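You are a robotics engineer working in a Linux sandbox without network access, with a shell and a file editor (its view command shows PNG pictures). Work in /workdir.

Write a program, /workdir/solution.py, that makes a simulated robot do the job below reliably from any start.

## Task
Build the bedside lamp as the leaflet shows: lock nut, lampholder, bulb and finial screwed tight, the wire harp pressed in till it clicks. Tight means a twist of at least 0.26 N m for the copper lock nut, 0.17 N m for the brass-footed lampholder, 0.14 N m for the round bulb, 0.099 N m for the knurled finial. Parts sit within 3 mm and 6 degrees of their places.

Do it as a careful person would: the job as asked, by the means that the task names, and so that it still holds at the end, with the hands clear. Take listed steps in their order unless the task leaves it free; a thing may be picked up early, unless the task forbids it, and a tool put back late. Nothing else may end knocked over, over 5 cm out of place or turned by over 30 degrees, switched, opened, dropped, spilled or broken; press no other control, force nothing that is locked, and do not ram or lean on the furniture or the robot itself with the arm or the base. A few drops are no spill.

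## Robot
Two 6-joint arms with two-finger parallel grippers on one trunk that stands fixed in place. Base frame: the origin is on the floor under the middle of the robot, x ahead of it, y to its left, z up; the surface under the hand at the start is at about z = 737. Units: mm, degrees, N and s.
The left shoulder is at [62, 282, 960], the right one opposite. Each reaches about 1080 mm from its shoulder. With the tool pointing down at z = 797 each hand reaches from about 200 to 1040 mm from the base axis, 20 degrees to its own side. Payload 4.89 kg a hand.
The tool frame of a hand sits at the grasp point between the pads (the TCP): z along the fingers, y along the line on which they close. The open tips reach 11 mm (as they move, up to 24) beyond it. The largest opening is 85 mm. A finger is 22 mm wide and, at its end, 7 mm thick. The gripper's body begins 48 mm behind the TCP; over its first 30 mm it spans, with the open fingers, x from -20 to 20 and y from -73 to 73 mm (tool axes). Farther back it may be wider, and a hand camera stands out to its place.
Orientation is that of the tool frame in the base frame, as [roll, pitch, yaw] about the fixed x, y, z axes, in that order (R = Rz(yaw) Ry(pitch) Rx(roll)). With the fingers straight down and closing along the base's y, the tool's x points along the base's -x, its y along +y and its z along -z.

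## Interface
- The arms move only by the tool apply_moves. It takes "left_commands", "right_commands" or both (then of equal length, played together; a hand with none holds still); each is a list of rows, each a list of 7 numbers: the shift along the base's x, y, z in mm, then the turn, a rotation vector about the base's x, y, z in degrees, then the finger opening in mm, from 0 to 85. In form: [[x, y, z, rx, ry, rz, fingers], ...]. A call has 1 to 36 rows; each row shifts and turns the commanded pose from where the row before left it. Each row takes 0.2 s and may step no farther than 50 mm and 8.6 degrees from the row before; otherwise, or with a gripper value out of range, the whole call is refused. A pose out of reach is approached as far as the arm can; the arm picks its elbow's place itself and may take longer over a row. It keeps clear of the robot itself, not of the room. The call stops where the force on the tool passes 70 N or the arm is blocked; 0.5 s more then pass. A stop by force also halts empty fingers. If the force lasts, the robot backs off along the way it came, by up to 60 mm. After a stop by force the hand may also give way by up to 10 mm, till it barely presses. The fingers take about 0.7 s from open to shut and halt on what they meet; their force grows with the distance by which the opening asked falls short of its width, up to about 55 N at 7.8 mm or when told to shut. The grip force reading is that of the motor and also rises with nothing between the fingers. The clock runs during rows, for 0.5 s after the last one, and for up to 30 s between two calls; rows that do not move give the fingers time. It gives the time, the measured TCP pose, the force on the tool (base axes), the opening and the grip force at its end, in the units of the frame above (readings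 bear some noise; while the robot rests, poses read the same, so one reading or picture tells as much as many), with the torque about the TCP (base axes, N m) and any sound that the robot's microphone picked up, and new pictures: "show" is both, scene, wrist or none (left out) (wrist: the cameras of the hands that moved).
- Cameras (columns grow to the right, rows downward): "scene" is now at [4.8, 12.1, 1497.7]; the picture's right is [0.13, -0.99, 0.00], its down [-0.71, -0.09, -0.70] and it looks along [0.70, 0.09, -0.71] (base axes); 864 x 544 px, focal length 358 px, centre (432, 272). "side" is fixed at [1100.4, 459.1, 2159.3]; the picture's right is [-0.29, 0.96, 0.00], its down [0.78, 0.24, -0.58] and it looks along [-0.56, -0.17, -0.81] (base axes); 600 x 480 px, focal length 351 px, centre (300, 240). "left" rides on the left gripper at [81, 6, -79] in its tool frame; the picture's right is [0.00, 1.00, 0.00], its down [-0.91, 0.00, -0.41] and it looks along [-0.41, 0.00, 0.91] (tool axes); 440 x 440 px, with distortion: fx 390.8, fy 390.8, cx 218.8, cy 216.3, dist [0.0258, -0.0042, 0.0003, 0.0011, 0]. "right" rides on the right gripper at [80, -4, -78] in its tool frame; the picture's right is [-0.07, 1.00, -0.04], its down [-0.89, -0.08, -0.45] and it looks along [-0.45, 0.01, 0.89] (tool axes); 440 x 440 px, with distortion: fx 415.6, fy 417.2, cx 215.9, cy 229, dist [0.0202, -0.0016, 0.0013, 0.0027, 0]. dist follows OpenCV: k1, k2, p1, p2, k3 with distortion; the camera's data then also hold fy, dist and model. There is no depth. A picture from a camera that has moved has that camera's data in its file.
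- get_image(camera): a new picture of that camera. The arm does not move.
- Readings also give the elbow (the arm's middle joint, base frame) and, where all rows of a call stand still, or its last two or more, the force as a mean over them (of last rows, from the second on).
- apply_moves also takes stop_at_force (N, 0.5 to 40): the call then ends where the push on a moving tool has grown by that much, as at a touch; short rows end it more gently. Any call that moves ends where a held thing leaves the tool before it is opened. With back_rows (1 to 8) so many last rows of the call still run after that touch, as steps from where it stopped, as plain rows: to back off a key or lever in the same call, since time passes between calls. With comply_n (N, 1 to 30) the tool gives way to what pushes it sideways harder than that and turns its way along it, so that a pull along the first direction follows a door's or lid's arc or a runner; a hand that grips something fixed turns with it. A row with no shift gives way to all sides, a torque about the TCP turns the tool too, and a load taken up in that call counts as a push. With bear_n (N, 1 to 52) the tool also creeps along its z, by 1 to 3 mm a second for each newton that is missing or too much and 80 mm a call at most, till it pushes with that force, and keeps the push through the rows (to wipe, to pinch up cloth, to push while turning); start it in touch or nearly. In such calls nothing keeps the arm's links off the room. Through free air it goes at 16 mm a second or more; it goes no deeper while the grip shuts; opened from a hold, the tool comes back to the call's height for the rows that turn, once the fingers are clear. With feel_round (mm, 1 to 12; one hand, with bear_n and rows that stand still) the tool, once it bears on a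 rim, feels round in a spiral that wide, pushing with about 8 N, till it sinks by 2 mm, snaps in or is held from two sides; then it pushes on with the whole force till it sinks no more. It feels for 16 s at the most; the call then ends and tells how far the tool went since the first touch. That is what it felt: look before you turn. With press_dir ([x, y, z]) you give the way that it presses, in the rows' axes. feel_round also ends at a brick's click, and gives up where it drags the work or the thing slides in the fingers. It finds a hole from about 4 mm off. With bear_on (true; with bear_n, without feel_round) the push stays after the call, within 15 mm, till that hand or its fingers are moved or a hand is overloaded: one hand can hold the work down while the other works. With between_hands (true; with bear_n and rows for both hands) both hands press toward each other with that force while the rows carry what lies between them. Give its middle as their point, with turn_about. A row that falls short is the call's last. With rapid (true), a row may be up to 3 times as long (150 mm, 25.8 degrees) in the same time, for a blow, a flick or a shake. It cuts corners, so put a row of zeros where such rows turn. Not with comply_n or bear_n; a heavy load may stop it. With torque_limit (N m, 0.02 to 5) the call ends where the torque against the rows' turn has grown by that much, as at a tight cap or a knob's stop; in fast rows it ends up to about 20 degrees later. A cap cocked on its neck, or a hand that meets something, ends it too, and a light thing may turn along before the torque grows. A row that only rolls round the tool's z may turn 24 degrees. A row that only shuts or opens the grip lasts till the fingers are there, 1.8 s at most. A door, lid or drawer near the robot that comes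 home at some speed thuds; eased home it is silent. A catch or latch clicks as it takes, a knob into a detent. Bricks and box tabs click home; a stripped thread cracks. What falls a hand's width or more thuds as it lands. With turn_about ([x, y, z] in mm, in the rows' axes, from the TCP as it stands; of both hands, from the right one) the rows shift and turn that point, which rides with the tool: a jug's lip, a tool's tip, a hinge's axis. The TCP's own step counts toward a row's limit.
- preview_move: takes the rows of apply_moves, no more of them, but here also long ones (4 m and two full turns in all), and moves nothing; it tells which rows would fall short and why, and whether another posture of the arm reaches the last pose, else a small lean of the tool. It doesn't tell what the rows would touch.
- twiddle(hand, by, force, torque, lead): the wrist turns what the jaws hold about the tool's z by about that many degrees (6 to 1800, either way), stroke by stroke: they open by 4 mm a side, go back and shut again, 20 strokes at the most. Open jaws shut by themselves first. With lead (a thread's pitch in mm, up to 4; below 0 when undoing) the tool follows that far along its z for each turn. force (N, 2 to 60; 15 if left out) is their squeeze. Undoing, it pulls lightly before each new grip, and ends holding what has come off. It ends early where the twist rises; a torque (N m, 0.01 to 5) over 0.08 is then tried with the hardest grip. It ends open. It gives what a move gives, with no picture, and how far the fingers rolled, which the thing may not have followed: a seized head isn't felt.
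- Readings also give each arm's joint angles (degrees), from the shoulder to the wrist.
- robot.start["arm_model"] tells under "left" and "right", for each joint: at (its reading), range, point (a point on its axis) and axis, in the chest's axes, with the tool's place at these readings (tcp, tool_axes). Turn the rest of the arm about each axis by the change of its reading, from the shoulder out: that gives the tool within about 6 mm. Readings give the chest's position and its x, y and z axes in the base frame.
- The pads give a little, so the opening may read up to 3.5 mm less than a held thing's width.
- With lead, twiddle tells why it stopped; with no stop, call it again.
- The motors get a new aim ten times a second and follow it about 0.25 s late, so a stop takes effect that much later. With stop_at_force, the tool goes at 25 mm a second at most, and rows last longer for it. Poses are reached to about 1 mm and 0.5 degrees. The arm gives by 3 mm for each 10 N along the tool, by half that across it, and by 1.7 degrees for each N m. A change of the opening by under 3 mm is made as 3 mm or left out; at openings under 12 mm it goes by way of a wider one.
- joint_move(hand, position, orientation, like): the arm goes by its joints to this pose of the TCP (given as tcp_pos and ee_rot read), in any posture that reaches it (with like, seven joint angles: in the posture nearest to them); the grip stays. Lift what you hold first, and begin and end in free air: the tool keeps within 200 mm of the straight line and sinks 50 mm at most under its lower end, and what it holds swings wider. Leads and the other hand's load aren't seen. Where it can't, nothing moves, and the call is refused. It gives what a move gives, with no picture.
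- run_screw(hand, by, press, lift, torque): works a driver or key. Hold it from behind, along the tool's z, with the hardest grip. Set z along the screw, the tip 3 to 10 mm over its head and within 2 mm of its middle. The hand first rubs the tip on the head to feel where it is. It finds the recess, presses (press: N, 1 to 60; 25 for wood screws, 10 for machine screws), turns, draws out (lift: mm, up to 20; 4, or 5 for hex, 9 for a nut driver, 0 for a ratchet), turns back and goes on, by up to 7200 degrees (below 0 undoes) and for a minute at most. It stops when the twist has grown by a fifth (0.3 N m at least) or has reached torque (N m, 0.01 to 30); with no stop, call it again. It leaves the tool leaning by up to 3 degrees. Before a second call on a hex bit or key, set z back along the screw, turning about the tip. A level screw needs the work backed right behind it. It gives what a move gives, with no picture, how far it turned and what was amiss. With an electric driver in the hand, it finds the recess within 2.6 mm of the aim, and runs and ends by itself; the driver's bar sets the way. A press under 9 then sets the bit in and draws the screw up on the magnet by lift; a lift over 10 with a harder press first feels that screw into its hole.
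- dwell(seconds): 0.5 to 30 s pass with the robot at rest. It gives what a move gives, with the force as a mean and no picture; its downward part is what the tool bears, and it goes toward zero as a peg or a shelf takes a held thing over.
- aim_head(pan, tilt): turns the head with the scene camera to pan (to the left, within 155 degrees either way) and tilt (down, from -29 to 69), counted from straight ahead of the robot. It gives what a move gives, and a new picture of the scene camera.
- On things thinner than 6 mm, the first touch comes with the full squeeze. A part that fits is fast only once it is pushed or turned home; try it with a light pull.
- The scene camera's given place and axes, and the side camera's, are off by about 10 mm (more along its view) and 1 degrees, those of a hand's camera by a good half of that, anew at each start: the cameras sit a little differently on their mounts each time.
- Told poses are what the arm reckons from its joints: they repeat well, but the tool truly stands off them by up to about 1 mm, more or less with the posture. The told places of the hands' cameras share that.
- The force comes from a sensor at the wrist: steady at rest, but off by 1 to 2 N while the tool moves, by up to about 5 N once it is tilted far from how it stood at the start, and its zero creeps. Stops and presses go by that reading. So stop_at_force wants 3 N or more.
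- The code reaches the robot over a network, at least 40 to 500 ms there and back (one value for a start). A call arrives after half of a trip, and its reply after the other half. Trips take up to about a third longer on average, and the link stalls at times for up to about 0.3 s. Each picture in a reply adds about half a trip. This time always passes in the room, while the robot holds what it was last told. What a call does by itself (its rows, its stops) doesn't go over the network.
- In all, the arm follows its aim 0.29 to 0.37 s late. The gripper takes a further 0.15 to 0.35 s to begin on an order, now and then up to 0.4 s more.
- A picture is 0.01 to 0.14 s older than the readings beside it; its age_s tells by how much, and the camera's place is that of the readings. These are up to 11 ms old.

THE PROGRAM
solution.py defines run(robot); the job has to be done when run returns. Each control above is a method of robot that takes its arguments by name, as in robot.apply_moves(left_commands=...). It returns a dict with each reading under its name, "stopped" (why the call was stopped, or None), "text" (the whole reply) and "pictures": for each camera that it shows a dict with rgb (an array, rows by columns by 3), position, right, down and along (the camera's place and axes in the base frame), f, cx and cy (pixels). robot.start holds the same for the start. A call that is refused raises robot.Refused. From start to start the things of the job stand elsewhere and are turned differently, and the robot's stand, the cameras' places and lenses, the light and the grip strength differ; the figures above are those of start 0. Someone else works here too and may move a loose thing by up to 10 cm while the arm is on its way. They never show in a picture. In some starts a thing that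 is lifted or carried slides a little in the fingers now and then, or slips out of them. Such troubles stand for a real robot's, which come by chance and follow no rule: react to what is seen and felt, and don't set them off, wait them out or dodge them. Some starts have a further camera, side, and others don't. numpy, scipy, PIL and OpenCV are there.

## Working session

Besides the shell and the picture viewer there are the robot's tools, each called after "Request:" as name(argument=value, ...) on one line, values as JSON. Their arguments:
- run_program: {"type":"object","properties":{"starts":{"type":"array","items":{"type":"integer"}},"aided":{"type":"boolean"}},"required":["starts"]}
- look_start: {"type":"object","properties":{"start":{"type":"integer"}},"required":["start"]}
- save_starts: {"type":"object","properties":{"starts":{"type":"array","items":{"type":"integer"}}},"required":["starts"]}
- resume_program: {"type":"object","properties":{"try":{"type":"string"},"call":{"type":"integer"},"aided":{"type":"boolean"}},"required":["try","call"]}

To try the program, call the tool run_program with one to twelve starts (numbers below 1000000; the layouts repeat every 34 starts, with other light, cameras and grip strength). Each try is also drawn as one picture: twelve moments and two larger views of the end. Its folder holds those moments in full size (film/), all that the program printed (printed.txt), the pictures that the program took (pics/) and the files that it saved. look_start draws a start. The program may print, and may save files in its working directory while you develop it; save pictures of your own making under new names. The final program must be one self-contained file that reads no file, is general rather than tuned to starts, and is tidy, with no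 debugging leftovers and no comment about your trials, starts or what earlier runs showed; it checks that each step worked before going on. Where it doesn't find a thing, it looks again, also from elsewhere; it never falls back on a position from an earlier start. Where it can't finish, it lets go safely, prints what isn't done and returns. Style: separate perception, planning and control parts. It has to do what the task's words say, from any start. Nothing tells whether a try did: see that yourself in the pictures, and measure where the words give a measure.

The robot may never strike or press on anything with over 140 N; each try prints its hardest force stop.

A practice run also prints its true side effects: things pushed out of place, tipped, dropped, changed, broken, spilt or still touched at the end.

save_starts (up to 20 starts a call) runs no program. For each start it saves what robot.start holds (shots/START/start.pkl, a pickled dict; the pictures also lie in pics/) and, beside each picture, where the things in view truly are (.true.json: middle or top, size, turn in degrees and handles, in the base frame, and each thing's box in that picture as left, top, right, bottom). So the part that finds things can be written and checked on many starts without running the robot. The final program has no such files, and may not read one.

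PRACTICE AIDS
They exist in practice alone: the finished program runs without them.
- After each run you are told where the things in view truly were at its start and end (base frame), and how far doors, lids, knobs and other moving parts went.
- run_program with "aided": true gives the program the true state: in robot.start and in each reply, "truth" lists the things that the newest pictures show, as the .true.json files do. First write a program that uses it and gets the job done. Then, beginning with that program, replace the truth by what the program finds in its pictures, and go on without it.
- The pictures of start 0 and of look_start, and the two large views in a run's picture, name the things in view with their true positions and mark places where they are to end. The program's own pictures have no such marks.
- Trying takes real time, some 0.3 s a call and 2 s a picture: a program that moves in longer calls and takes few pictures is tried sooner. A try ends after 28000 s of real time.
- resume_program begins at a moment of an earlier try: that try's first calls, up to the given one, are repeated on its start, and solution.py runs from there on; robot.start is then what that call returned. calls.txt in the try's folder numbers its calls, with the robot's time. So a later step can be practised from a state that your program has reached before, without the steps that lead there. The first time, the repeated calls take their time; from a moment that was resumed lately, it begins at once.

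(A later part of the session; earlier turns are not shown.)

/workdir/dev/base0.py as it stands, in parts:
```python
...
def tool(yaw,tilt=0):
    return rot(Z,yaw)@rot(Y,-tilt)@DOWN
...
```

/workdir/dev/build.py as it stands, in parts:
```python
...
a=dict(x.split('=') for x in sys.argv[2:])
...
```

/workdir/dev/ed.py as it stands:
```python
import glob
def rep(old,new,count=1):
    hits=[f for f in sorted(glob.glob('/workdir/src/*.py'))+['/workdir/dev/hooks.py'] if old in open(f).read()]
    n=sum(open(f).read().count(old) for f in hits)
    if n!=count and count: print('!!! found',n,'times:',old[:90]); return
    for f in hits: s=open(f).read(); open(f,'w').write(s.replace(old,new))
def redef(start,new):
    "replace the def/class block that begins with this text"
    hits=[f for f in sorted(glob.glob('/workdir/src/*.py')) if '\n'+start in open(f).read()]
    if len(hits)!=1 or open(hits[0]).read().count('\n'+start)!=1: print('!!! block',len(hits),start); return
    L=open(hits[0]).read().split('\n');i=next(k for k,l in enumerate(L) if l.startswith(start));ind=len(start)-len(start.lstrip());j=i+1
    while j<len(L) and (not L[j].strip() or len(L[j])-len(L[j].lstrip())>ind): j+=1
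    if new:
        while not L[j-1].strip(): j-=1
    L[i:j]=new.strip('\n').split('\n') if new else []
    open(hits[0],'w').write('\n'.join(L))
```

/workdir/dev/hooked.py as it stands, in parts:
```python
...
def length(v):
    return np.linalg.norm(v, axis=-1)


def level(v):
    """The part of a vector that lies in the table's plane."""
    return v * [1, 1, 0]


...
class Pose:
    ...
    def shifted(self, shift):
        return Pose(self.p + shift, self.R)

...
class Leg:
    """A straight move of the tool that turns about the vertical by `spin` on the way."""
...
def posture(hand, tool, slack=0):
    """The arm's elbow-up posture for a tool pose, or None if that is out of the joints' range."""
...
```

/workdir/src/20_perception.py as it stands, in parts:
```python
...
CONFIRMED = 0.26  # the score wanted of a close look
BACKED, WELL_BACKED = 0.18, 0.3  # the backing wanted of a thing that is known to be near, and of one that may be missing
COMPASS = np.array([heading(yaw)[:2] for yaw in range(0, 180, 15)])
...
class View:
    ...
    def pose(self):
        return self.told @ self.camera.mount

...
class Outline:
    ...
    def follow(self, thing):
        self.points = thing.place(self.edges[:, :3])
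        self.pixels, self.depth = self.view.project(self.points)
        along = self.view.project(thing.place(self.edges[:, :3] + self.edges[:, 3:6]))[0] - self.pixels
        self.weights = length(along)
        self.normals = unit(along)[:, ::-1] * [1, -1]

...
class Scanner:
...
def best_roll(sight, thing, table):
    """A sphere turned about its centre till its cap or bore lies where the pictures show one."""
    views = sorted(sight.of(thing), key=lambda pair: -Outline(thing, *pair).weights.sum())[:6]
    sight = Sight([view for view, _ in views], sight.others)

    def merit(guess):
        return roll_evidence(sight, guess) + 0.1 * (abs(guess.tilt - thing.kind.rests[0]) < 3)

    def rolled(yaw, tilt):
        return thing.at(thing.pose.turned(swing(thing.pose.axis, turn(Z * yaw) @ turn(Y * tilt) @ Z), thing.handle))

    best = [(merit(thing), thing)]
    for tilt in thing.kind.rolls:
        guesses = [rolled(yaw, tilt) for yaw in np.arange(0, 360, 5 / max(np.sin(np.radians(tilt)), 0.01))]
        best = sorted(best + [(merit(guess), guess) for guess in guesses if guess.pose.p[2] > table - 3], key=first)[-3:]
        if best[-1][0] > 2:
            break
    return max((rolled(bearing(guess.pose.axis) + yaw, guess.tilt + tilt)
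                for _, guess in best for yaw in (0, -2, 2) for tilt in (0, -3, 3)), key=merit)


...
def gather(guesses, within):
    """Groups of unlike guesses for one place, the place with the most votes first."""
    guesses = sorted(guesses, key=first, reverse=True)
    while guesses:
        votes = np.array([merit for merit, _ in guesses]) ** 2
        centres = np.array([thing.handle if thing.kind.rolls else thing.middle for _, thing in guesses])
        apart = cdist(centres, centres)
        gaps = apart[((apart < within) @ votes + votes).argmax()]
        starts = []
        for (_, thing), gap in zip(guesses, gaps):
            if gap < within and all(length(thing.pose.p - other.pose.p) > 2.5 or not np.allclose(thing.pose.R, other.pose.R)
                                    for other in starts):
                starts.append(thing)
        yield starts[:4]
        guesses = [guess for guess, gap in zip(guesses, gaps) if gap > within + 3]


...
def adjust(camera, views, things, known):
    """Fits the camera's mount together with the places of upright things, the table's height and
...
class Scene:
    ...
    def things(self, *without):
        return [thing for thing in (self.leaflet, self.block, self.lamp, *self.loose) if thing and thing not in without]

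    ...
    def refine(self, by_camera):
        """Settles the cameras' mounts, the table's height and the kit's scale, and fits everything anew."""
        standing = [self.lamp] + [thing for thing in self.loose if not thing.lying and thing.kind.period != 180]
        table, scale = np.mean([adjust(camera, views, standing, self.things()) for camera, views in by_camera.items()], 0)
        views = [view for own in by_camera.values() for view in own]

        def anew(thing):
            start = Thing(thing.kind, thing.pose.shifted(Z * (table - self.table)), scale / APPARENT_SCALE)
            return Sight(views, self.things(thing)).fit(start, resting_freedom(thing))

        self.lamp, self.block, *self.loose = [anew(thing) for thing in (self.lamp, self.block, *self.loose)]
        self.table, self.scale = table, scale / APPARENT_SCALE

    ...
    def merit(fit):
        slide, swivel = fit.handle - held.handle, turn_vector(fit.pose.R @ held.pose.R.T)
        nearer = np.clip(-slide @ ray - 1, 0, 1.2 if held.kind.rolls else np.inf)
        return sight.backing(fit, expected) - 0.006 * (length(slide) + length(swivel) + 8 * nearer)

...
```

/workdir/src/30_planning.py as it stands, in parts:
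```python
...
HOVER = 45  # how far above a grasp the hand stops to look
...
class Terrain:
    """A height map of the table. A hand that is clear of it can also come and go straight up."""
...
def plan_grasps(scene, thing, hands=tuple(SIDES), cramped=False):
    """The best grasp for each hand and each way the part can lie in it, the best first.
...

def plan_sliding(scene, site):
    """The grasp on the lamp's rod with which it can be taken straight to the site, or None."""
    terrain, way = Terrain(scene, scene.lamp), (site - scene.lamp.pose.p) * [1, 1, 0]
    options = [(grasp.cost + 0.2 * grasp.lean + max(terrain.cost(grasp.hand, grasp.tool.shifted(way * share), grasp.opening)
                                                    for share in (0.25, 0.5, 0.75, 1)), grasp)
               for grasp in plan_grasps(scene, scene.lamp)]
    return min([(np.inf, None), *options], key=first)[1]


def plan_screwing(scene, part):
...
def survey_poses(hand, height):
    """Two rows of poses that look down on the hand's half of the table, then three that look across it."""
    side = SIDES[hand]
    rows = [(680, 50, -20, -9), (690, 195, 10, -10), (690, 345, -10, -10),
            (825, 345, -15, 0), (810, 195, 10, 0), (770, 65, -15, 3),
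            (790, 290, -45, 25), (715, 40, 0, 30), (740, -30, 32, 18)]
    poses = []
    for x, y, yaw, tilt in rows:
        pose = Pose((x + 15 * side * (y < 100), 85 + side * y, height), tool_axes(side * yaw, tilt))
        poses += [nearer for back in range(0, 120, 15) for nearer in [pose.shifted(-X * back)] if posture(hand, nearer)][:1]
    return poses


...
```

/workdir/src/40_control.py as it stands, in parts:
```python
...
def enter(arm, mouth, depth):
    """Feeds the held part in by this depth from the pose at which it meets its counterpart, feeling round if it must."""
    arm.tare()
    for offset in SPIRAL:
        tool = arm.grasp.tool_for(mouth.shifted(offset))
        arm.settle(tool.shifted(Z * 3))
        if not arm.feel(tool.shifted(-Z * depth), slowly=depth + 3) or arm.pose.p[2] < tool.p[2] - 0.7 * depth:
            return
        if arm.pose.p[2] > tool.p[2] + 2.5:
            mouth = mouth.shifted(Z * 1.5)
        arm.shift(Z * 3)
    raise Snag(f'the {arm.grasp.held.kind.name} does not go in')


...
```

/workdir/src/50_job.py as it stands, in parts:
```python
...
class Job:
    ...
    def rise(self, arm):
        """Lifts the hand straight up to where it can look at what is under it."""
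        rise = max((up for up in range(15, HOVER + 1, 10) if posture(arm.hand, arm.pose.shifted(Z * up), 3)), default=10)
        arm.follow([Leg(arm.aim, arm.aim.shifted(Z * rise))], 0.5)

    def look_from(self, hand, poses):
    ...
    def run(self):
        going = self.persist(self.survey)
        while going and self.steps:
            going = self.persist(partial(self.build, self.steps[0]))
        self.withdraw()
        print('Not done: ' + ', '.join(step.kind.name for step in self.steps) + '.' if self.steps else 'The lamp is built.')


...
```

```bash
cd /workdir && cat > /tmp/e1.py <<'E'
import sys; sys.path.insert(0,'dev')
from ed import *
rep("BACKED, WELL_BACKED = 0.18, 0.3  # the backing wanted of a thing that is known to be near, and of one that may be missing",
"BACKED = 0.18  # the backing wanted of a thing that is known to be near\nWELL_BACKED = 0.3  # and of one that may be missing")
rep('''        best = sorted(best + [(merit(guess), guess) for guess in guesses if guess.pose.p[2] > table - 3], key=first)[-3:]
''','''        best += [(merit(guess), guess) for guess in guesses if guess.pose.p[2] > table - 3]
        best = sorted(best, key=first)[-3:]
''')
rep('''    guesses = sorted(guesses, key=first, reverse=True)
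    while guesses:''','''    def unlike(a, b):
        return length(a.p - b.p) > 2.5 or not np.allclose(a.R, b.R)

    guesses = sorted(guesses, key=first, reverse=True)
    while guesses:''')
rep('''all(length(thing.pose.p - other.pose.p) > 2.5 or not np.allclose(thing.pose.R, other.pose.R)
                                    for other in starts):''','''all(unlike(thing.pose, other.pose) for other in starts):''')
rep('''        table, scale = np.mean([adjust(camera, views, standing, self.things()) for camera, views in by_camera.items()], 0)
''','''        table, scale = np.mean([adjust(camera, own, standing, self.things()) for camera, own in by_camera.items()], 0)
''')
redef("def plan_sliding(",'''def plan_sliding(scene, site):
    """The grasp on the lamp's rod with which it can be taken straight to the site, or None."""
    def cost(grasp):
        tools = [grasp.tool.shifted(level(site - scene.lamp.pose.p) * share) for share in (0.25, 0.5, 0.75, 1)]
        return grasp.cost + 0.2 * grasp.lean + max(terrain.cost(grasp.hand, tool, grasp.opening) for tool in tools)

    terrain = Terrain(scene, scene.lamp)
    return min([(np.inf, None), *((cost(grasp), grasp) for grasp in plan_grasps(scene, scene.lamp))], key=first)[1]
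''')
rep('''        poses += [nearer for back in range(0, 120, 15) for nearer in [pose.shifted(-X * back)] if posture(hand, nearer)][:1]
''','''        options = [pose.shifted(-X * back) for back in range(0, 120, 15)]
        poses += [option for option in options if posture(hand, option)][:1]
''')
rep("Feeds the held part in by this depth from the pose at which it meets its counterpart, feeling round if it must.","Feeds the held part in by this depth from where it meets its counterpart, feeling round if it must.")
rep('''        rise = max((up for up in range(15, HOVER + 1, 10) if posture(arm.hand, arm.pose.shifted(Z * up), 3)), default=10)
        arm.follow([Leg(arm.aim, arm.aim.shifted(Z * rise))], 0.5)
''','''        rises = [rise for rise in range(15, HOVER + 1, 10) if posture(arm.hand, arm.pose.shifted(Z * rise), 3)]
        arm.follow([Leg(arm.aim, arm.aim.shifted(Z * max(rises, default=10)))], 0.5)
''')
rep('''        print('Not done: ' + ', '.join(step.kind.name for step in self.steps) + '.' if self.steps else 'The lamp is built.')
''','''        undone = ', '.join(step.kind.name for step in self.steps)
        print(f'Not done: {undone}.' if undone else 'The lamp is built.')
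''')
E
python3 /tmp/e1.py; python3 dev/build.py plain | grep -v "unused local"; (time dev/py dev/dry.py n 20:28) 2>&1 | tail -14 | cut -c1-200
```

```text
unused: {'Step'}
long lines: []
Still running in the background as job /tmp/bash_jobs.1000/d31eb9e758c7 (pid 17745).
```

```bash
cat /tmp/bash_jobs.1000/d31eb9e758c7/rc; tail -40 /tmp/bash_jobs.1000/d31eb9e758c7/stdout | cut -c1-220; tail -5 /tmp/bash_jobs.1000/d31eb9e758c7/stderr
```

```text
unused: {'Step'}
long lines: []cat: /tmp/bash_jobs.1000/d31eb9e758c7/rc: No such file or directory
```

```bash
cd /workdir; ps aux | grep dry.py | head -3; cat src/50_job.py
```

```text
# ======================================================================================
# The job
# ======================================================================================

ATTEMPTS = 12  # at each step
BUMPS = 1  # how often an arm may run into something before the job is given up
SEARCH_ORDER = ('shade', 'harp', 'cup', 'barrel', 'ball', 'cone', 'nut', 'ring', 'bulb', 'lampholder', 'saddle',
                'sleeve', 'finial')  # the most telling first, so that they are not taken for others


class Job:
    def __init__(self, robot):
        readings = dict(robot.start)
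        self.arms = {hand: Arm(robot, readings, hand) for hand in SIDES}
        self.scene = Scene()
        self.steps = list(STEPS)  # those still to do
        self.fast = False  # whether the lamp has been felt or heard to hold it
        self.at_lamp = False  # whether the lamp has been worked on since it was last checked
        self.last_seen = None  # where a part was when it went missing
        self.harp_home = None
        self.bumps = 0

    # ---- Moving about

    def travel(self, arm, goal, opening=None):
        """Takes the arm to a pose, after the other has made way unless it holds something."""
        other = self.arms[other_hand(arm.hand)]
        if not other.grasp and length(other.pose.p - parking(other.hand).p) > 10:
            self.drive(other, parking(other.hand))
        self.drive(arm, goal, opening)

    def drive(self, arm, goal, opening=None):
        other = self.arms[other_hand(arm.hand)]
        legs = plan_route(Terrain(self.scene), arm.hand, arm.aim, goal, opening or arm.opening,
                          arm.grasp and arm.grasp.held, posture(other.hand, other.pose, slack=180).spheres)
        if not legs:
            raise Snag(f'the {arm.hand} hand has no free way')
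        if opening and abs(opening - arm.fingers) > 2:
            if len(legs) > 1 and legs[0].plumb:
                arm.follow([legs.pop(0)])
            arm.set_fingers(opening)
        arm.follow(legs, 0.75 if arm.grasp else 1)
        if arm.grasp and not arm.holds(arm.grasp):
            raise Snag(f'the {arm.grasp.held.kind.name} has slipped')

    def rise(self, arm):
        """Lifts the hand straight up to where it can look at what is under it."""
        rises = [rise for rise in range(15, HOVER + 1, 10) if posture(arm.hand, arm.pose.shifted(Z * rise), 3)]
        arm.follow([Leg(arm.aim, arm.aim.shifted(Z * max(rises, default=10)))], 0.5)

    def look_from(self, hand, poses):
        views = []
        for pose in poses:
            self.travel(self.arms[hand], pose, WIDE_OPEN)
            views.append(self.arms[hand].look())
        return views

    def look_at(self, target, distance, tilts=(-15, 10, 35), count=2):
        hand = nearer_hand(target)
        return self.look_from(hand, plan_looks(self.scene, hand, target, distance, tilts, count))

    def sweep(self):
        """Pictures of the whole kit."""
        top = max((thing.points[:, 2].max() for thing in self.scene.things(self.scene.leaflet)), default=0)
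        height = max(self.scene.table + 310, top + 40)
        return [view for hand in ('right', 'left') for view in self.look_from(hand, survey_poses(hand, height))]

    # ---- Finding things

    def survey(self):
        """Calibrates the cameras and finds the table, the fixtures, the lamp's foot and the parts."""
        scene = self.scene = Scene()
        views = self.sweep()
        by_camera = {arm.camera: [view for view in views if view.camera is arm.camera] for arm in self.arms.values()}
        spots = np.vstack([calibrate(*pair) for pair in by_camera.items()])
        for pair in by_camera.items():
            balance(*pair)
        scene.leaflet = find_leaflet(spots, scene.table)
        search = Search(views, scene.things())
        score, scene.lamp = search.find(KINDS['foot'], scene, (0,), Freedom((15, 15, 10), scale=0.04))
        if score < LIKELY:
            raise Snag("the lamp's foot is not to be seen")
        scene.table, scene.scale = scene.lamp.pose.p[2], scene.lamp.scale
        search.claim(scene.lamp)
        score, scene.block = search.find(KINDS['block'], scene, (0,))
        if score < LIKELY:
            raise Snag("the harp's block is not to be seen")
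        search.claim(scene.block)
        doubtful = [scene.loose.index(thing) for thing in self.collect(search, fallen=False)]
        scene.refine(by_camera)
        scene.surroundings = Terrain.around(scene.bench)
        self.restock([scene.loose[i] for i in doubtful])

    def missing(self):
        """The kinds of the parts that are still needed and whose place is not known."""
        known = [*self.scene.loose, self.scene.mounted, *(arm.load for arm in self.arms.values())]
        lacking = Counter(step.kind for step in self.steps) - Counter(thing.kind for thing in known if thing)
        return sorted(lacking.elements(), key=lambda kind: SEARCH_ORDER.index(kind.name))

    def collect(self, search, fallen):
        """Adds the missing parts that the search finds to the scene, the sure ones first; returns the others."""
        scene, doubtful = self.scene, []
        for least in (SURE, LIKELY):
            for kind in self.missing():
                score, thing = harp_in(scene.block, search.sight) if kind.name == 'harp' else (0, None)
                if score < LIKELY:
                    score, thing = search.find(kind, scene, kind.rests + kind.fallen * fallen)
                if score > least:
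                    scene.swap(None, thing)
                    if score > SURE:
                        search.claim(thing)
                    if score <= SURE or thing.rolled:
                        doubtful.append(thing)
        return doubtful

    def confirm(self, doubtful):
        """Looks closely at doubtful finds, and keeps what bears the look; returns the near misses with their scores."""
        scene, near_misses = self.scene, []
        for thing in doubtful:
            search = Search(self.look_at(thing.middle, 170, count=5 if thing.rolled else 3), scene.things(*doubtful))
            scene.swap(thing, None)
            score, found = search.find(thing.kind, scene, thing.kind.rests + thing.kind.fallen, hints=[thing])
            same = score > LIKELY and length(found.middle - thing.middle) < 30
            if score > (CONFIRMED if same else SURE + 0.1):
                scene.swap(None, found)
            if not same or score <= CONFIRMED:
                scene.mistaken.append(thing)
                near_misses += [(score, found)] if same else []
        return near_misses

    def restock(self, doubtful=()):
        """Finds the missing parts: round where one was last seen, then all over the table, then from closer by.

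        A faint find counts only if nothing better turns up anywhere.
        """
        scene = self.scene
        near_misses = self.confirm(doubtful)
        rounds = [self.sweep] + [partial(self.look_at, spot, 240) for spot in search_spots(scene)]
        if self.last_seen is not None:
            rounds.insert(0, partial(self.look_at, np.r_[self.last_seen[:2], scene.table], 330, count=3))
        for take_views in rounds:
            if self.missing():
                search = Search(take_views(), scene.things())
                for _ in range(3):
                    doubtful = self.collect(search, fallen=True)
                    near_misses += self.confirm(doubtful)
                    if not doubtful:
                        break
        for _, thing in sorted(near_misses, key=first, reverse=True):
            if thing.kind in self.missing() and not any(overlap(thing, other) for other in scene.loose):
                scene.swap(None, thing)
        self.last_seen, scene.mistaken = None, []
        if self.missing():
            self.at_lamp = len(self.steps) < len(STEPS)
            raise Snag(f'the {self.missing()[0].name} is not to be seen')

    def recount(self):
        """Forgets the parts that are no longer seen where they were."""
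        scene, views = self.scene, self.sweep()
        for thing in scene.loose:
            scene.swap(thing, sight_resting(Sight(views, scene.things(thing)), thing))

    def check_lamp(self, step):
        """Finds the lamp again, and the present step's part if that is on it; till then room is left for the part."""
        scene = self.scene
        scene.mounted = scene.mounted or scene.on_lamp(step.kind, step.entry)
        for _ in range(2):
            views = self.look_at(scene.lamp.place(Z * (step.landing + step.kind.shape.height)), 240, (30, 10), 3)
            sight = Sight(views, scene.things(scene.lamp))
            backing, lamp = locate_lamp(sight, scene.lamp)
            if backing > BACKED:
                scene.lamp = lamp.kind.period and turn_to_saddle(sight, lamp) or lamp
                scene.mounted, self.at_lamp = find_on_lamp(Sight(views, [scene.lamp]), scene, step, self.fast), False
                return
            score, lamp = Search(self.sweep(), scene.things(scene.lamp)).find(scene.lamp.kind, scene, (0,))
            scene.lamp = lamp if score > LIKELY else scene.lamp
        raise Snag('the lamp does not stand where it can be seen')

    def sight_saddle(self):
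        """Measures the heading of the saddle, which turns a little while the parts above it are tightened."""
        scene = self.scene
        sight = Sight(self.look_at(scene.lamp.place(Z * SADDLE_SEAT), 220, count=3), scene.things(scene.lamp))
        backing, lamp = locate_lamp(sight, scene.lamp)
        lamp = backing > BACKED and turn_to_saddle(sight, lamp)
        if not lamp:
            self.at_lamp = True
            raise Snag('the saddle is not to be seen')
        scene.lamp = lamp

    def inspect(self, step, arm, home=False):
        """Lifts the hand off the part on the lamp and makes sure that this sits where it should."""
        scene = self.scene
        self.rise(arm)
        scene.mounted = find_on_lamp(Sight([arm.look()], [scene.lamp]), scene, step, self.fast)
        if not sits_right(scene, step, scene.mounted, home):
            self.check_lamp(step)
        if not sits_right(scene, step, scene.mounted, home):
            raise Snag(f'the {step.kind.name} does not sit in its place')

    # ---- Handling parts

    def take(self, grasp):
        """Hovers over a part, aims afresh by what it sees there, and grips it; returns the arm."""
        scene, arm, thing = self.scene, self.arms[grasp.hand], grasp.thing
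        with scene.trying(grasp.tool):
            self.travel(arm, grasp.tool.shifted(Z * HOVER), grasp.opening)
        seen = sight_resting(Sight([arm.look()], scene.things(thing)), thing)
        if thing is scene.lamp:
            self.at_lamp, scene.lamp = True, seen or thing
        else:
            scene.swap(thing, seen)
        self.last_seen = thing.middle
        grasp = seen and length(seen.handle - thing.handle) < 6 and regrasp(grasp, seen, scene.table)
        if not grasp or Leg(arm.pose, grasp.tool).steps(1e9, 12) > 1:
            raise Snag(f'the {thing.kind.name} is not where it was')
        with scene.trying(grasp.tool):
            arm.close_on(grasp)
        scene.swap(seen, None)
        if thing.kind.name == 'harp' and not self.harp_home and not seen.lying:
            self.harp_home = seen.pose
        return arm

    def sight_load(self, arm, views):
        backing, held = locate_held(views, arm.grasp.held)
        if backing > BACKED:
            arm.grasp = replace(arm.grasp, held=held)

    def leave(self, arm, expected):
        """Lets go of the part and looks whether it rests as expected; one that may have turned is searched for anew."""
        scene, unsure = self.scene, expected.rolled or arm.grasp.nudges
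        self.last_seen = expected.middle
        arm.let_go()
        self.rise(arm)
        if not unsure:
            scene.swap(None, sight_resting(Sight([arm.look()], scene.things()), expected))

    def set_down(self, arm, goal):
        """Sets the part on the table, allowing for how it has moved in the fingers where the hand has room for that."""
        planned = arm.grasp.tool_for(goal)
        self.travel(arm, planned.shifted(Z * 30))
        if not arm.grasp.nudges:
            self.sight_load(arm, [arm.look()])
        tool = arm.grasp.tool_for(goal)
        cramped = Terrain(self.scene).cost(arm.hand, tool.shifted(Z * 3), arm.grasp.width + FINGER_ROOM) == np.inf
        arm.settle((planned if cramped else tool).shifted(Z * 25))
        arm.feel(arm.aim.shifted(-Z * 29), slowly=9)
        self.leave(arm, comes_to_rest(arm.load, self.scene.table))

    def shift(self, move):
        """Moves a part to another spot, unless the closing fingers only turn it where it lies."""
        arm = self.take(move.grasp)
        if arm.empty:
            self.leave(arm, arm.load)
        else:
            self.rise(arm)
            self.set_down(arm, move.goal)

    def put_back(self, arm):
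        """Frees a hand: what the lamp holds fast stays there, the harp goes into its block, the rest on a free spot."""
        scene, load = self.scene, arm.load
        arm.rest()
        on_lamp = self.at_lamp and load.pose.p[2] < scene.on_lamp(load.kind, self.steps[0].entry + 2).pose.p[2]
        if load.kind.name == 'foot' or arm.empty or (on_lamp and arm.feel(arm.aim.shifted(Z * 12), slowly=12)):
            self.last_seen = load.middle
            arm.let_go()
        elif load.kind.name == 'harp' and not arm.grasp.thing.lying:
            mouth = self.harp_home.shifted(Z * (BLOCK.height - HARP_IN_BLOCK[2]) * scene.scale)
            self.travel(arm, arm.grasp.tool_for(mouth).shifted(Z * 12))
            self.sight_load(arm, [arm.look()])
            enter(arm, mouth, 6)
            lower(arm, self.harp_home.p[2])
            self.leave(arm, arm.load)
        else:
            terrain = Terrain(scene)
            rest = comes_to_rest(arm.grasp.thing, scene.table)
            options = plan_set_down(terrain, free_spots(scene, terrain, arm.hand, load.reach), arm.grasp, rest.pose.R)
            self.set_down(arm, options[0][1] if options else arm.grasp.tool @ arm.grasp.held.pose)

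    def make_room(self, thing):
        """Frees a part that no hand can get at: holds the harp aside, or moves a neighbour well away."""
        scene = self.scene
        near = neighbours(scene, thing)
        for other in near:
            moves = other.kind.name == 'harp' and plan_harp_aside(scene, other, thing)
            if moves:
                helper = self.take(moves[0].grasp)
                self.rise(helper)
                self.travel(helper, helper.grasp.tool_for(moves[0].goal))
                self.shift(moves[1])
                return self.put_back(helper)
        for other in near:
            move = other.kind.name != 'harp' and plan_shifting(
                scene, plan_grasps(scene, other), lambda after, moved: moved not in neighbours(after, thing))
            if move:
                return self.shift(move)
        self.last_seen = thing.middle
        scene.swap(thing, None)
        raise Snag(f'no hand can get at the {thing.kind.name}')

    def clear_away(self, parts):
        """Moves one of the parts to a free spot, or makes room for that."""
        move = next(filter(None, (plan_shifting(self.scene, plan_grasps(self.scene, part)) for part in parts)), None)
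        if move:
            self.shift(move)
        else:
            self.make_room(parts[0])

    # ---- Building

    def bring_lamp_near(self, clear_way):
        """Draws the lamp to where a hand can work on it from above; moves parts out of its way only if asked to."""
        scene = self.scene
        for _ in range(12):
            if reach_of(scene.lamp.pose.p)[0] < WORKING_REACH:
                break
            self.restock()
            site, in_way = plan_site(scene)
            if site is None or (in_way and not clear_way):
                break
            scene.site = site
            if in_way:
                self.clear_away(in_way)
            else:
                self.slide_lamp(site)
        scene.site = None

    def slide_lamp(self, site):
        scene = self.scene
        grasp = plan_sliding(scene, site)
        if not grasp:
            raise Snag('no hand can move the lamp')
        arm = self.take(grasp)
        height = arm.pose.p[2]
        arm.shift(Z * 9)
        blocked = arm.feel(arm.aim.shifted(level(site - scene.lamp.pose.p)), force=3 * TOUCH)
        arm.feel(arm.aim.shifted(Z * (height - arm.aim.p[2])), slowly=20, force=3.5 * TOUCH)
        scene.lamp = scene.lamp.at(Pose(np.r_[arm.load.handle[:2], scene.lamp.pose.p[2]], scene.lamp.pose.R))
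        arm.let_go()
        self.rise(arm)
        if blocked:
            raise Snag('the lamp met something on its way')
        self.at_lamp = False

    def fetch(self, step):
        """Gets the step's part into a hand so that it can go on the lamp; returns the arm."""
        scene = self.scene
        for _ in range(8):
            self.restock()
            parts = [thing for thing in scene.loose if thing.kind is step.kind]
            moves = [move for move in (plan_part(scene, step, part) for part in parts) if move]
            move = min(moves, key=lambda option: (option.goal is not None, option.grasp.cost), default=None)
            if move and not move.goal:
                arm = self.take(move.grasp)
                self.rise(arm)
                return arm
            if move:
                self.shift(move)
            elif reach_of(scene.lamp.pose.p)[0] > WORKING_REACH and plan_grasps(scene, parts[0]):
                self.bring_lamp_near(clear_way=True)
            else:
                self.make_room(parts[0])
        raise Snag(f'the {step.kind.name} cannot be brought into a good grip')

    def sight_lamp(self, arm, views):
        """Updates the part's place in the hand and, if the same pictures show enough of it, the lamp's place."""
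        scene = self.scene
        self.sight_load(arm, views[-2:] if len(views) < 3 else views[-1:])
        sight = Sight(views)
        if extent(sight.outlines(scene.lamp)) > 150:
            backing, lamp = locate_lamp(sight, scene.lamp)
            if backing < BACKED:
                raise Snag('the lamp is not where it was')
            scene.lamp = lamp

    def sight_from_aside(self, arm):
        """Lets the other hand measure the lamp and the harp over it, where the hand that holds this sees too little."""
        scene, helper = copy.copy(self.scene), other_hand(arm.hand)
        scene.mounted, scene.waiting_arm = arm.load, posture(arm.hand, arm.pose, slack=180)
        views = self.look_from(helper, plan_looks(scene, helper, arm.load.place(Z * 30), 260, (40, 55, 25), 3))
        self.drive(self.arms[helper], parking(helper))
        lamp_backing, lamp = locate_lamp(Sight(views, [arm.load]), scene.lamp)
        backing, harp = locate_hanging(Sight(views, [lamp]), arm.load)
        if min(backing, lamp_backing) > BACKED:
            self.scene.lamp = lamp
            arm.grasp = replace(arm.grasp, held=harp.at(arm.pose.inverse @ harp.pose))

    def line_up(self, step, arm):
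        """Holds the part over the lamp and measures both; returns the heading for the part, and the views."""
        scene = self.scene
        for _ in range(4):
            before, views = arm.grasp.held.pose, []
            cost, yaw = plan_seating(scene, Terrain(scene), step, arm.grasp)
            if cost == np.inf:
                break
            for pose in plan_sightings(scene, arm.grasp, scene.on_lamp(step.kind, step.entry, yaw)):
                self.travel(arm, pose)
                views.append(arm.look())
            self.at_lamp = True
            self.sight_lamp(arm, views)
            change = before.inverse @ arm.grasp.held.pose
            if length(change.p) < 6 and length(turn_vector(change.R)) < 5:
                return yaw, views
        raise Snag(f'the {step.kind.name} lies badly in the hand')

    def put_on(self, step, arm):
        """Brings the held part over the lamp, lines it up by sight, sets it on and lets go."""
        scene, kind = self.scene, step.kind
        yaw, views = self.line_up(step, arm)
        self.travel(arm, arm.grasp.tool_for(scene.on_lamp(kind, scene.lamp.shape.height + 25, yaw).pose))
        if scene.lamp.shape.height > step.entry + 10:
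            if arm.feel(arm.grasp.tool_for(scene.on_lamp(kind, step.entry + 9, yaw).pose), slowly=0):
                raise Snag(f'the {kind.name} met the lamp too early')
            self.sight_lamp(arm, views + [arm.look()])
            if arm.grasp.by_stud or (kind.name == 'harp' and behind_fingers(arm.grasp.held.pose.p)):
                self.sight_from_aside(arm)
        mouth = scene.on_lamp(kind, step.entry, yaw).pose
        if kind.perches:
            start_thread(arm, mouth, step.thread)
            self.fast = True
        else:
            height = scene.on_lamp(kind, step.landing).pose.p[2]
            enter(arm, mouth, 5)
            if kind.name == 'harp':
                press_till_click(arm, arm.load.pose.p[2] - height + 4, 22 if arm.grasp.by_stud else FIRM_PUSH)
                self.fast = True
            elif not lower(arm, height) and step.thread and not arm.feel(arm.aim.shifted(-Z * 4)):
                raise Snag(f'the {kind.name} has not met its thread')
        arm.let_go()
        self.inspect(step, arm)

    def screw_home(self, step):
        """Centres a hand on the part that rests on its thread and screws it tight."""
        scene, thread = self.scene, step.thread
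        grasp = plan_screwing(scene, scene.mounted)
        arm = self.arms[grasp.hand]
        self.at_lamp = True
        self.travel(arm, grasp.tool.turned(turn(-Z * 110), grasp.tool.p).shifted(Z * 35), grasp.opening + 20)
        views = [arm.look()]
        for _ in range(2):
            arm.roll(-120, 23)
            arm.rest()
            views.append(arm.look())
        part = centre_on_lamp(Sight(views), scene, scene.mounted)
        grasp = plan_screwing(scene, part)
        arm.set_fingers(grasp.opening)
        arm.settle(Pose(grasp.tool.p + Z * 35, tool_axes(tool_yaw(arm.pose))))
        if arm.feel(Pose(grasp.tool.p, arm.pose.R)):
            raise Snag(f'the hand met something above the {step.kind.name}')
        arm.settle(Pose(grasp.tool.p, tool_axes(tool_yaw(arm.pose))))
        self.fast = False
        twist = screw_down(arm, grasp, thread, thread.travel / thread.pitch * 360 - START_TURN * step.kind.perches)
        self.fast = True
        arm.set_fingers(grasp.opening)
        self.inspect(step, arm, home=True)
        if arm.catch == 'open':
            raise Snag('the harp has popped out')
        print(f'The {step.kind.name} is tight at {twist:.2f} N m.')

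    def build(self, step):
        """Carries out one step of the leaflet, from wherever an earlier attempt left it."""
        scene = self.scene
        stays = self.fast or (step.kind.name != 'harp' and sits_right(scene, step, scene.mounted))
        if scene.mounted and not stays:
            scene.swap(None, scene.mounted)
            scene.mounted = None
        if not scene.mounted:
            self.fast = False
            if not scene.lamp.kind.period:
                self.bring_lamp_near(clear_way=step.kind.name == 'saddle')
            for _ in range(4):
                self.restock()
                parts = shut_in(scene, step)
                if not parts:
                    break
                self.clear_away(parts)
            if step.kind.name == 'harp':
                self.sight_saddle()
            self.put_on(step, self.fetch(step))
        if step.thread:
            self.screw_home(step)
        scene.lamp = scene.lamp_with(step.kind, step.seat, scene.mounted.pose.R)
        self.steps, scene.mounted, self.fast, self.at_lamp = self.steps[1:], None, False, False

    def free_hands(self):
        for arm in sorted(self.arms.values(), key=lambda one: bool(one.grasp and one.load.kind.name == 'harp')):
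            if arm.grasp:
                self.put_back(arm)
            elif arm.fingers < arm.opening - 1:
                arm.set_fingers(arm.opening + FINGER_ROOM)

    def succeeds(self, action):
        """Carries out an action; tells whether that worked, and says what was amiss if not."""
        try:
            action()
            return True
        except Exception as trouble:
            print(f'{type(trouble).__name__}: {trouble}.')
            self.bumps += isinstance(trouble, Bump)
            return False

    def persist(self, action):
        """Tries an action till it works, putting things in order between the attempts; tells whether it did."""
        def attempt(count):
            self.free_hands()
            if count % 3 == 2:
                self.recount()
            if self.at_lamp:
                self.check_lamp(self.steps[0])
            action()

        return any(self.succeeds(partial(attempt, count)) for count in range(ATTEMPTS) if self.bumps <= BUMPS)

    def withdraw(self):
        """Lets go of everything and takes the hands clear."""
        for action in (self.free_hands, *(partial(self.drive, arm, parking(hand)) for hand, arm in self.arms.items())):
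            any(self.succeeds(action) for _ in range(3))

    def run(self):
        going = self.persist(self.survey)
        while going and self.steps:
            going = self.persist(partial(self.build, self.steps[0]))
        self.withdraw()
        undone = ', '.join(step.kind.name for step in self.steps)
        print(f'Not done: {undone}.' if undone else 'The lamp is built.')


def run(robot):
    Job(robot).run()
```

```bash
for i in $(seq 1 50); do [ -f /tmp/bash_jobs.1000/d31eb9e758c7/rc ] && break; sleep 10; done; cat /tmp/bash_jobs.1000/d31eb9e758c7/rc; tail -40 /tmp/bash_jobs.1000/d31eb9e758c7/stdout | cut -c1-220; tail -5 /tmp/bash_jobs.1000/d31eb9e758c7/stderr
```

```text
0
unused: {'Step'}
long lines: []
20 FAIL 1999s/119 |sad R125[lam] L5[foo] R0 |bul R98 HAND-block@close_on.set_fingers LOAD-block@close_on.set_fingers LOAD-block@rise.follow R30 |har R40 {ror: <lambda>() takes 2 positional arguments b
21 FAIL 1944s/138 |sle L0[foo] L0 |bul L100[fin] L40 |har L30 {ror: <lambda>() takes 2 positional arguments but 3 were given} L30 {ror: <lambda>() takes 2 positional arguments but 3 were given} L30 {r
22 FAIL 1870s/267 |rin L0[foo] L40 |bul R81(78) RANGE |har R45 {ror: <lambda>() takes 2 positional arguments but 3 were given} R45 {ror: <lambda>() takes 2 positional arguments but 3 were given} R45 {
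23 FAIL 1999s/151 |bar L0[foo] L45[har] R25 L45 |lam L130 R70 L0 |har R40 {ror: <lambda>() takes 2 positional arguments but 3 were given} R40 {ror: <lambda>() takes 2 positional arguments but 3 were g
24 FAIL 1843s/285 |rin L0 HAND-foot@let_go.set_fingers |har R45 {ror: <lambda>() takes 2 positional arguments but 3 were given} R45 {ror: <lambda>() takes 2 positional arguments but 3 were given} R45 
25 FAIL 1860s/162 |cup L0[foo] R40 |har R40 {ror: <lambda>() takes 2 positional arguments but 3 were given} R40 {ror: <lambda>() takes 2 positional arguments but 3 were given} R40 {ror: <lambda>() tak
26 FAIL 1962s/193 RANGE |bar L5[foo] L45 |har R40 {ror: <lambda>() takes 2 positional arguments but 3 were given} R40 {ror: <lambda>() takes 2 positional arguments but 3 were given} R40 {ror: <lambda>
27 FAIL 1906s/168 |cup R40 LOAD-bulb@rise.follow |bal L0[foo] R50 |lam L125 L60 R0 |har R40 {ror: <lambda>() takes 2 positional arguments but 3 were given} R40 {ror: <lambda>() takes 2 positional argu

real	12m32.373s
user	24m46.925s
sys	0m0.943s
```

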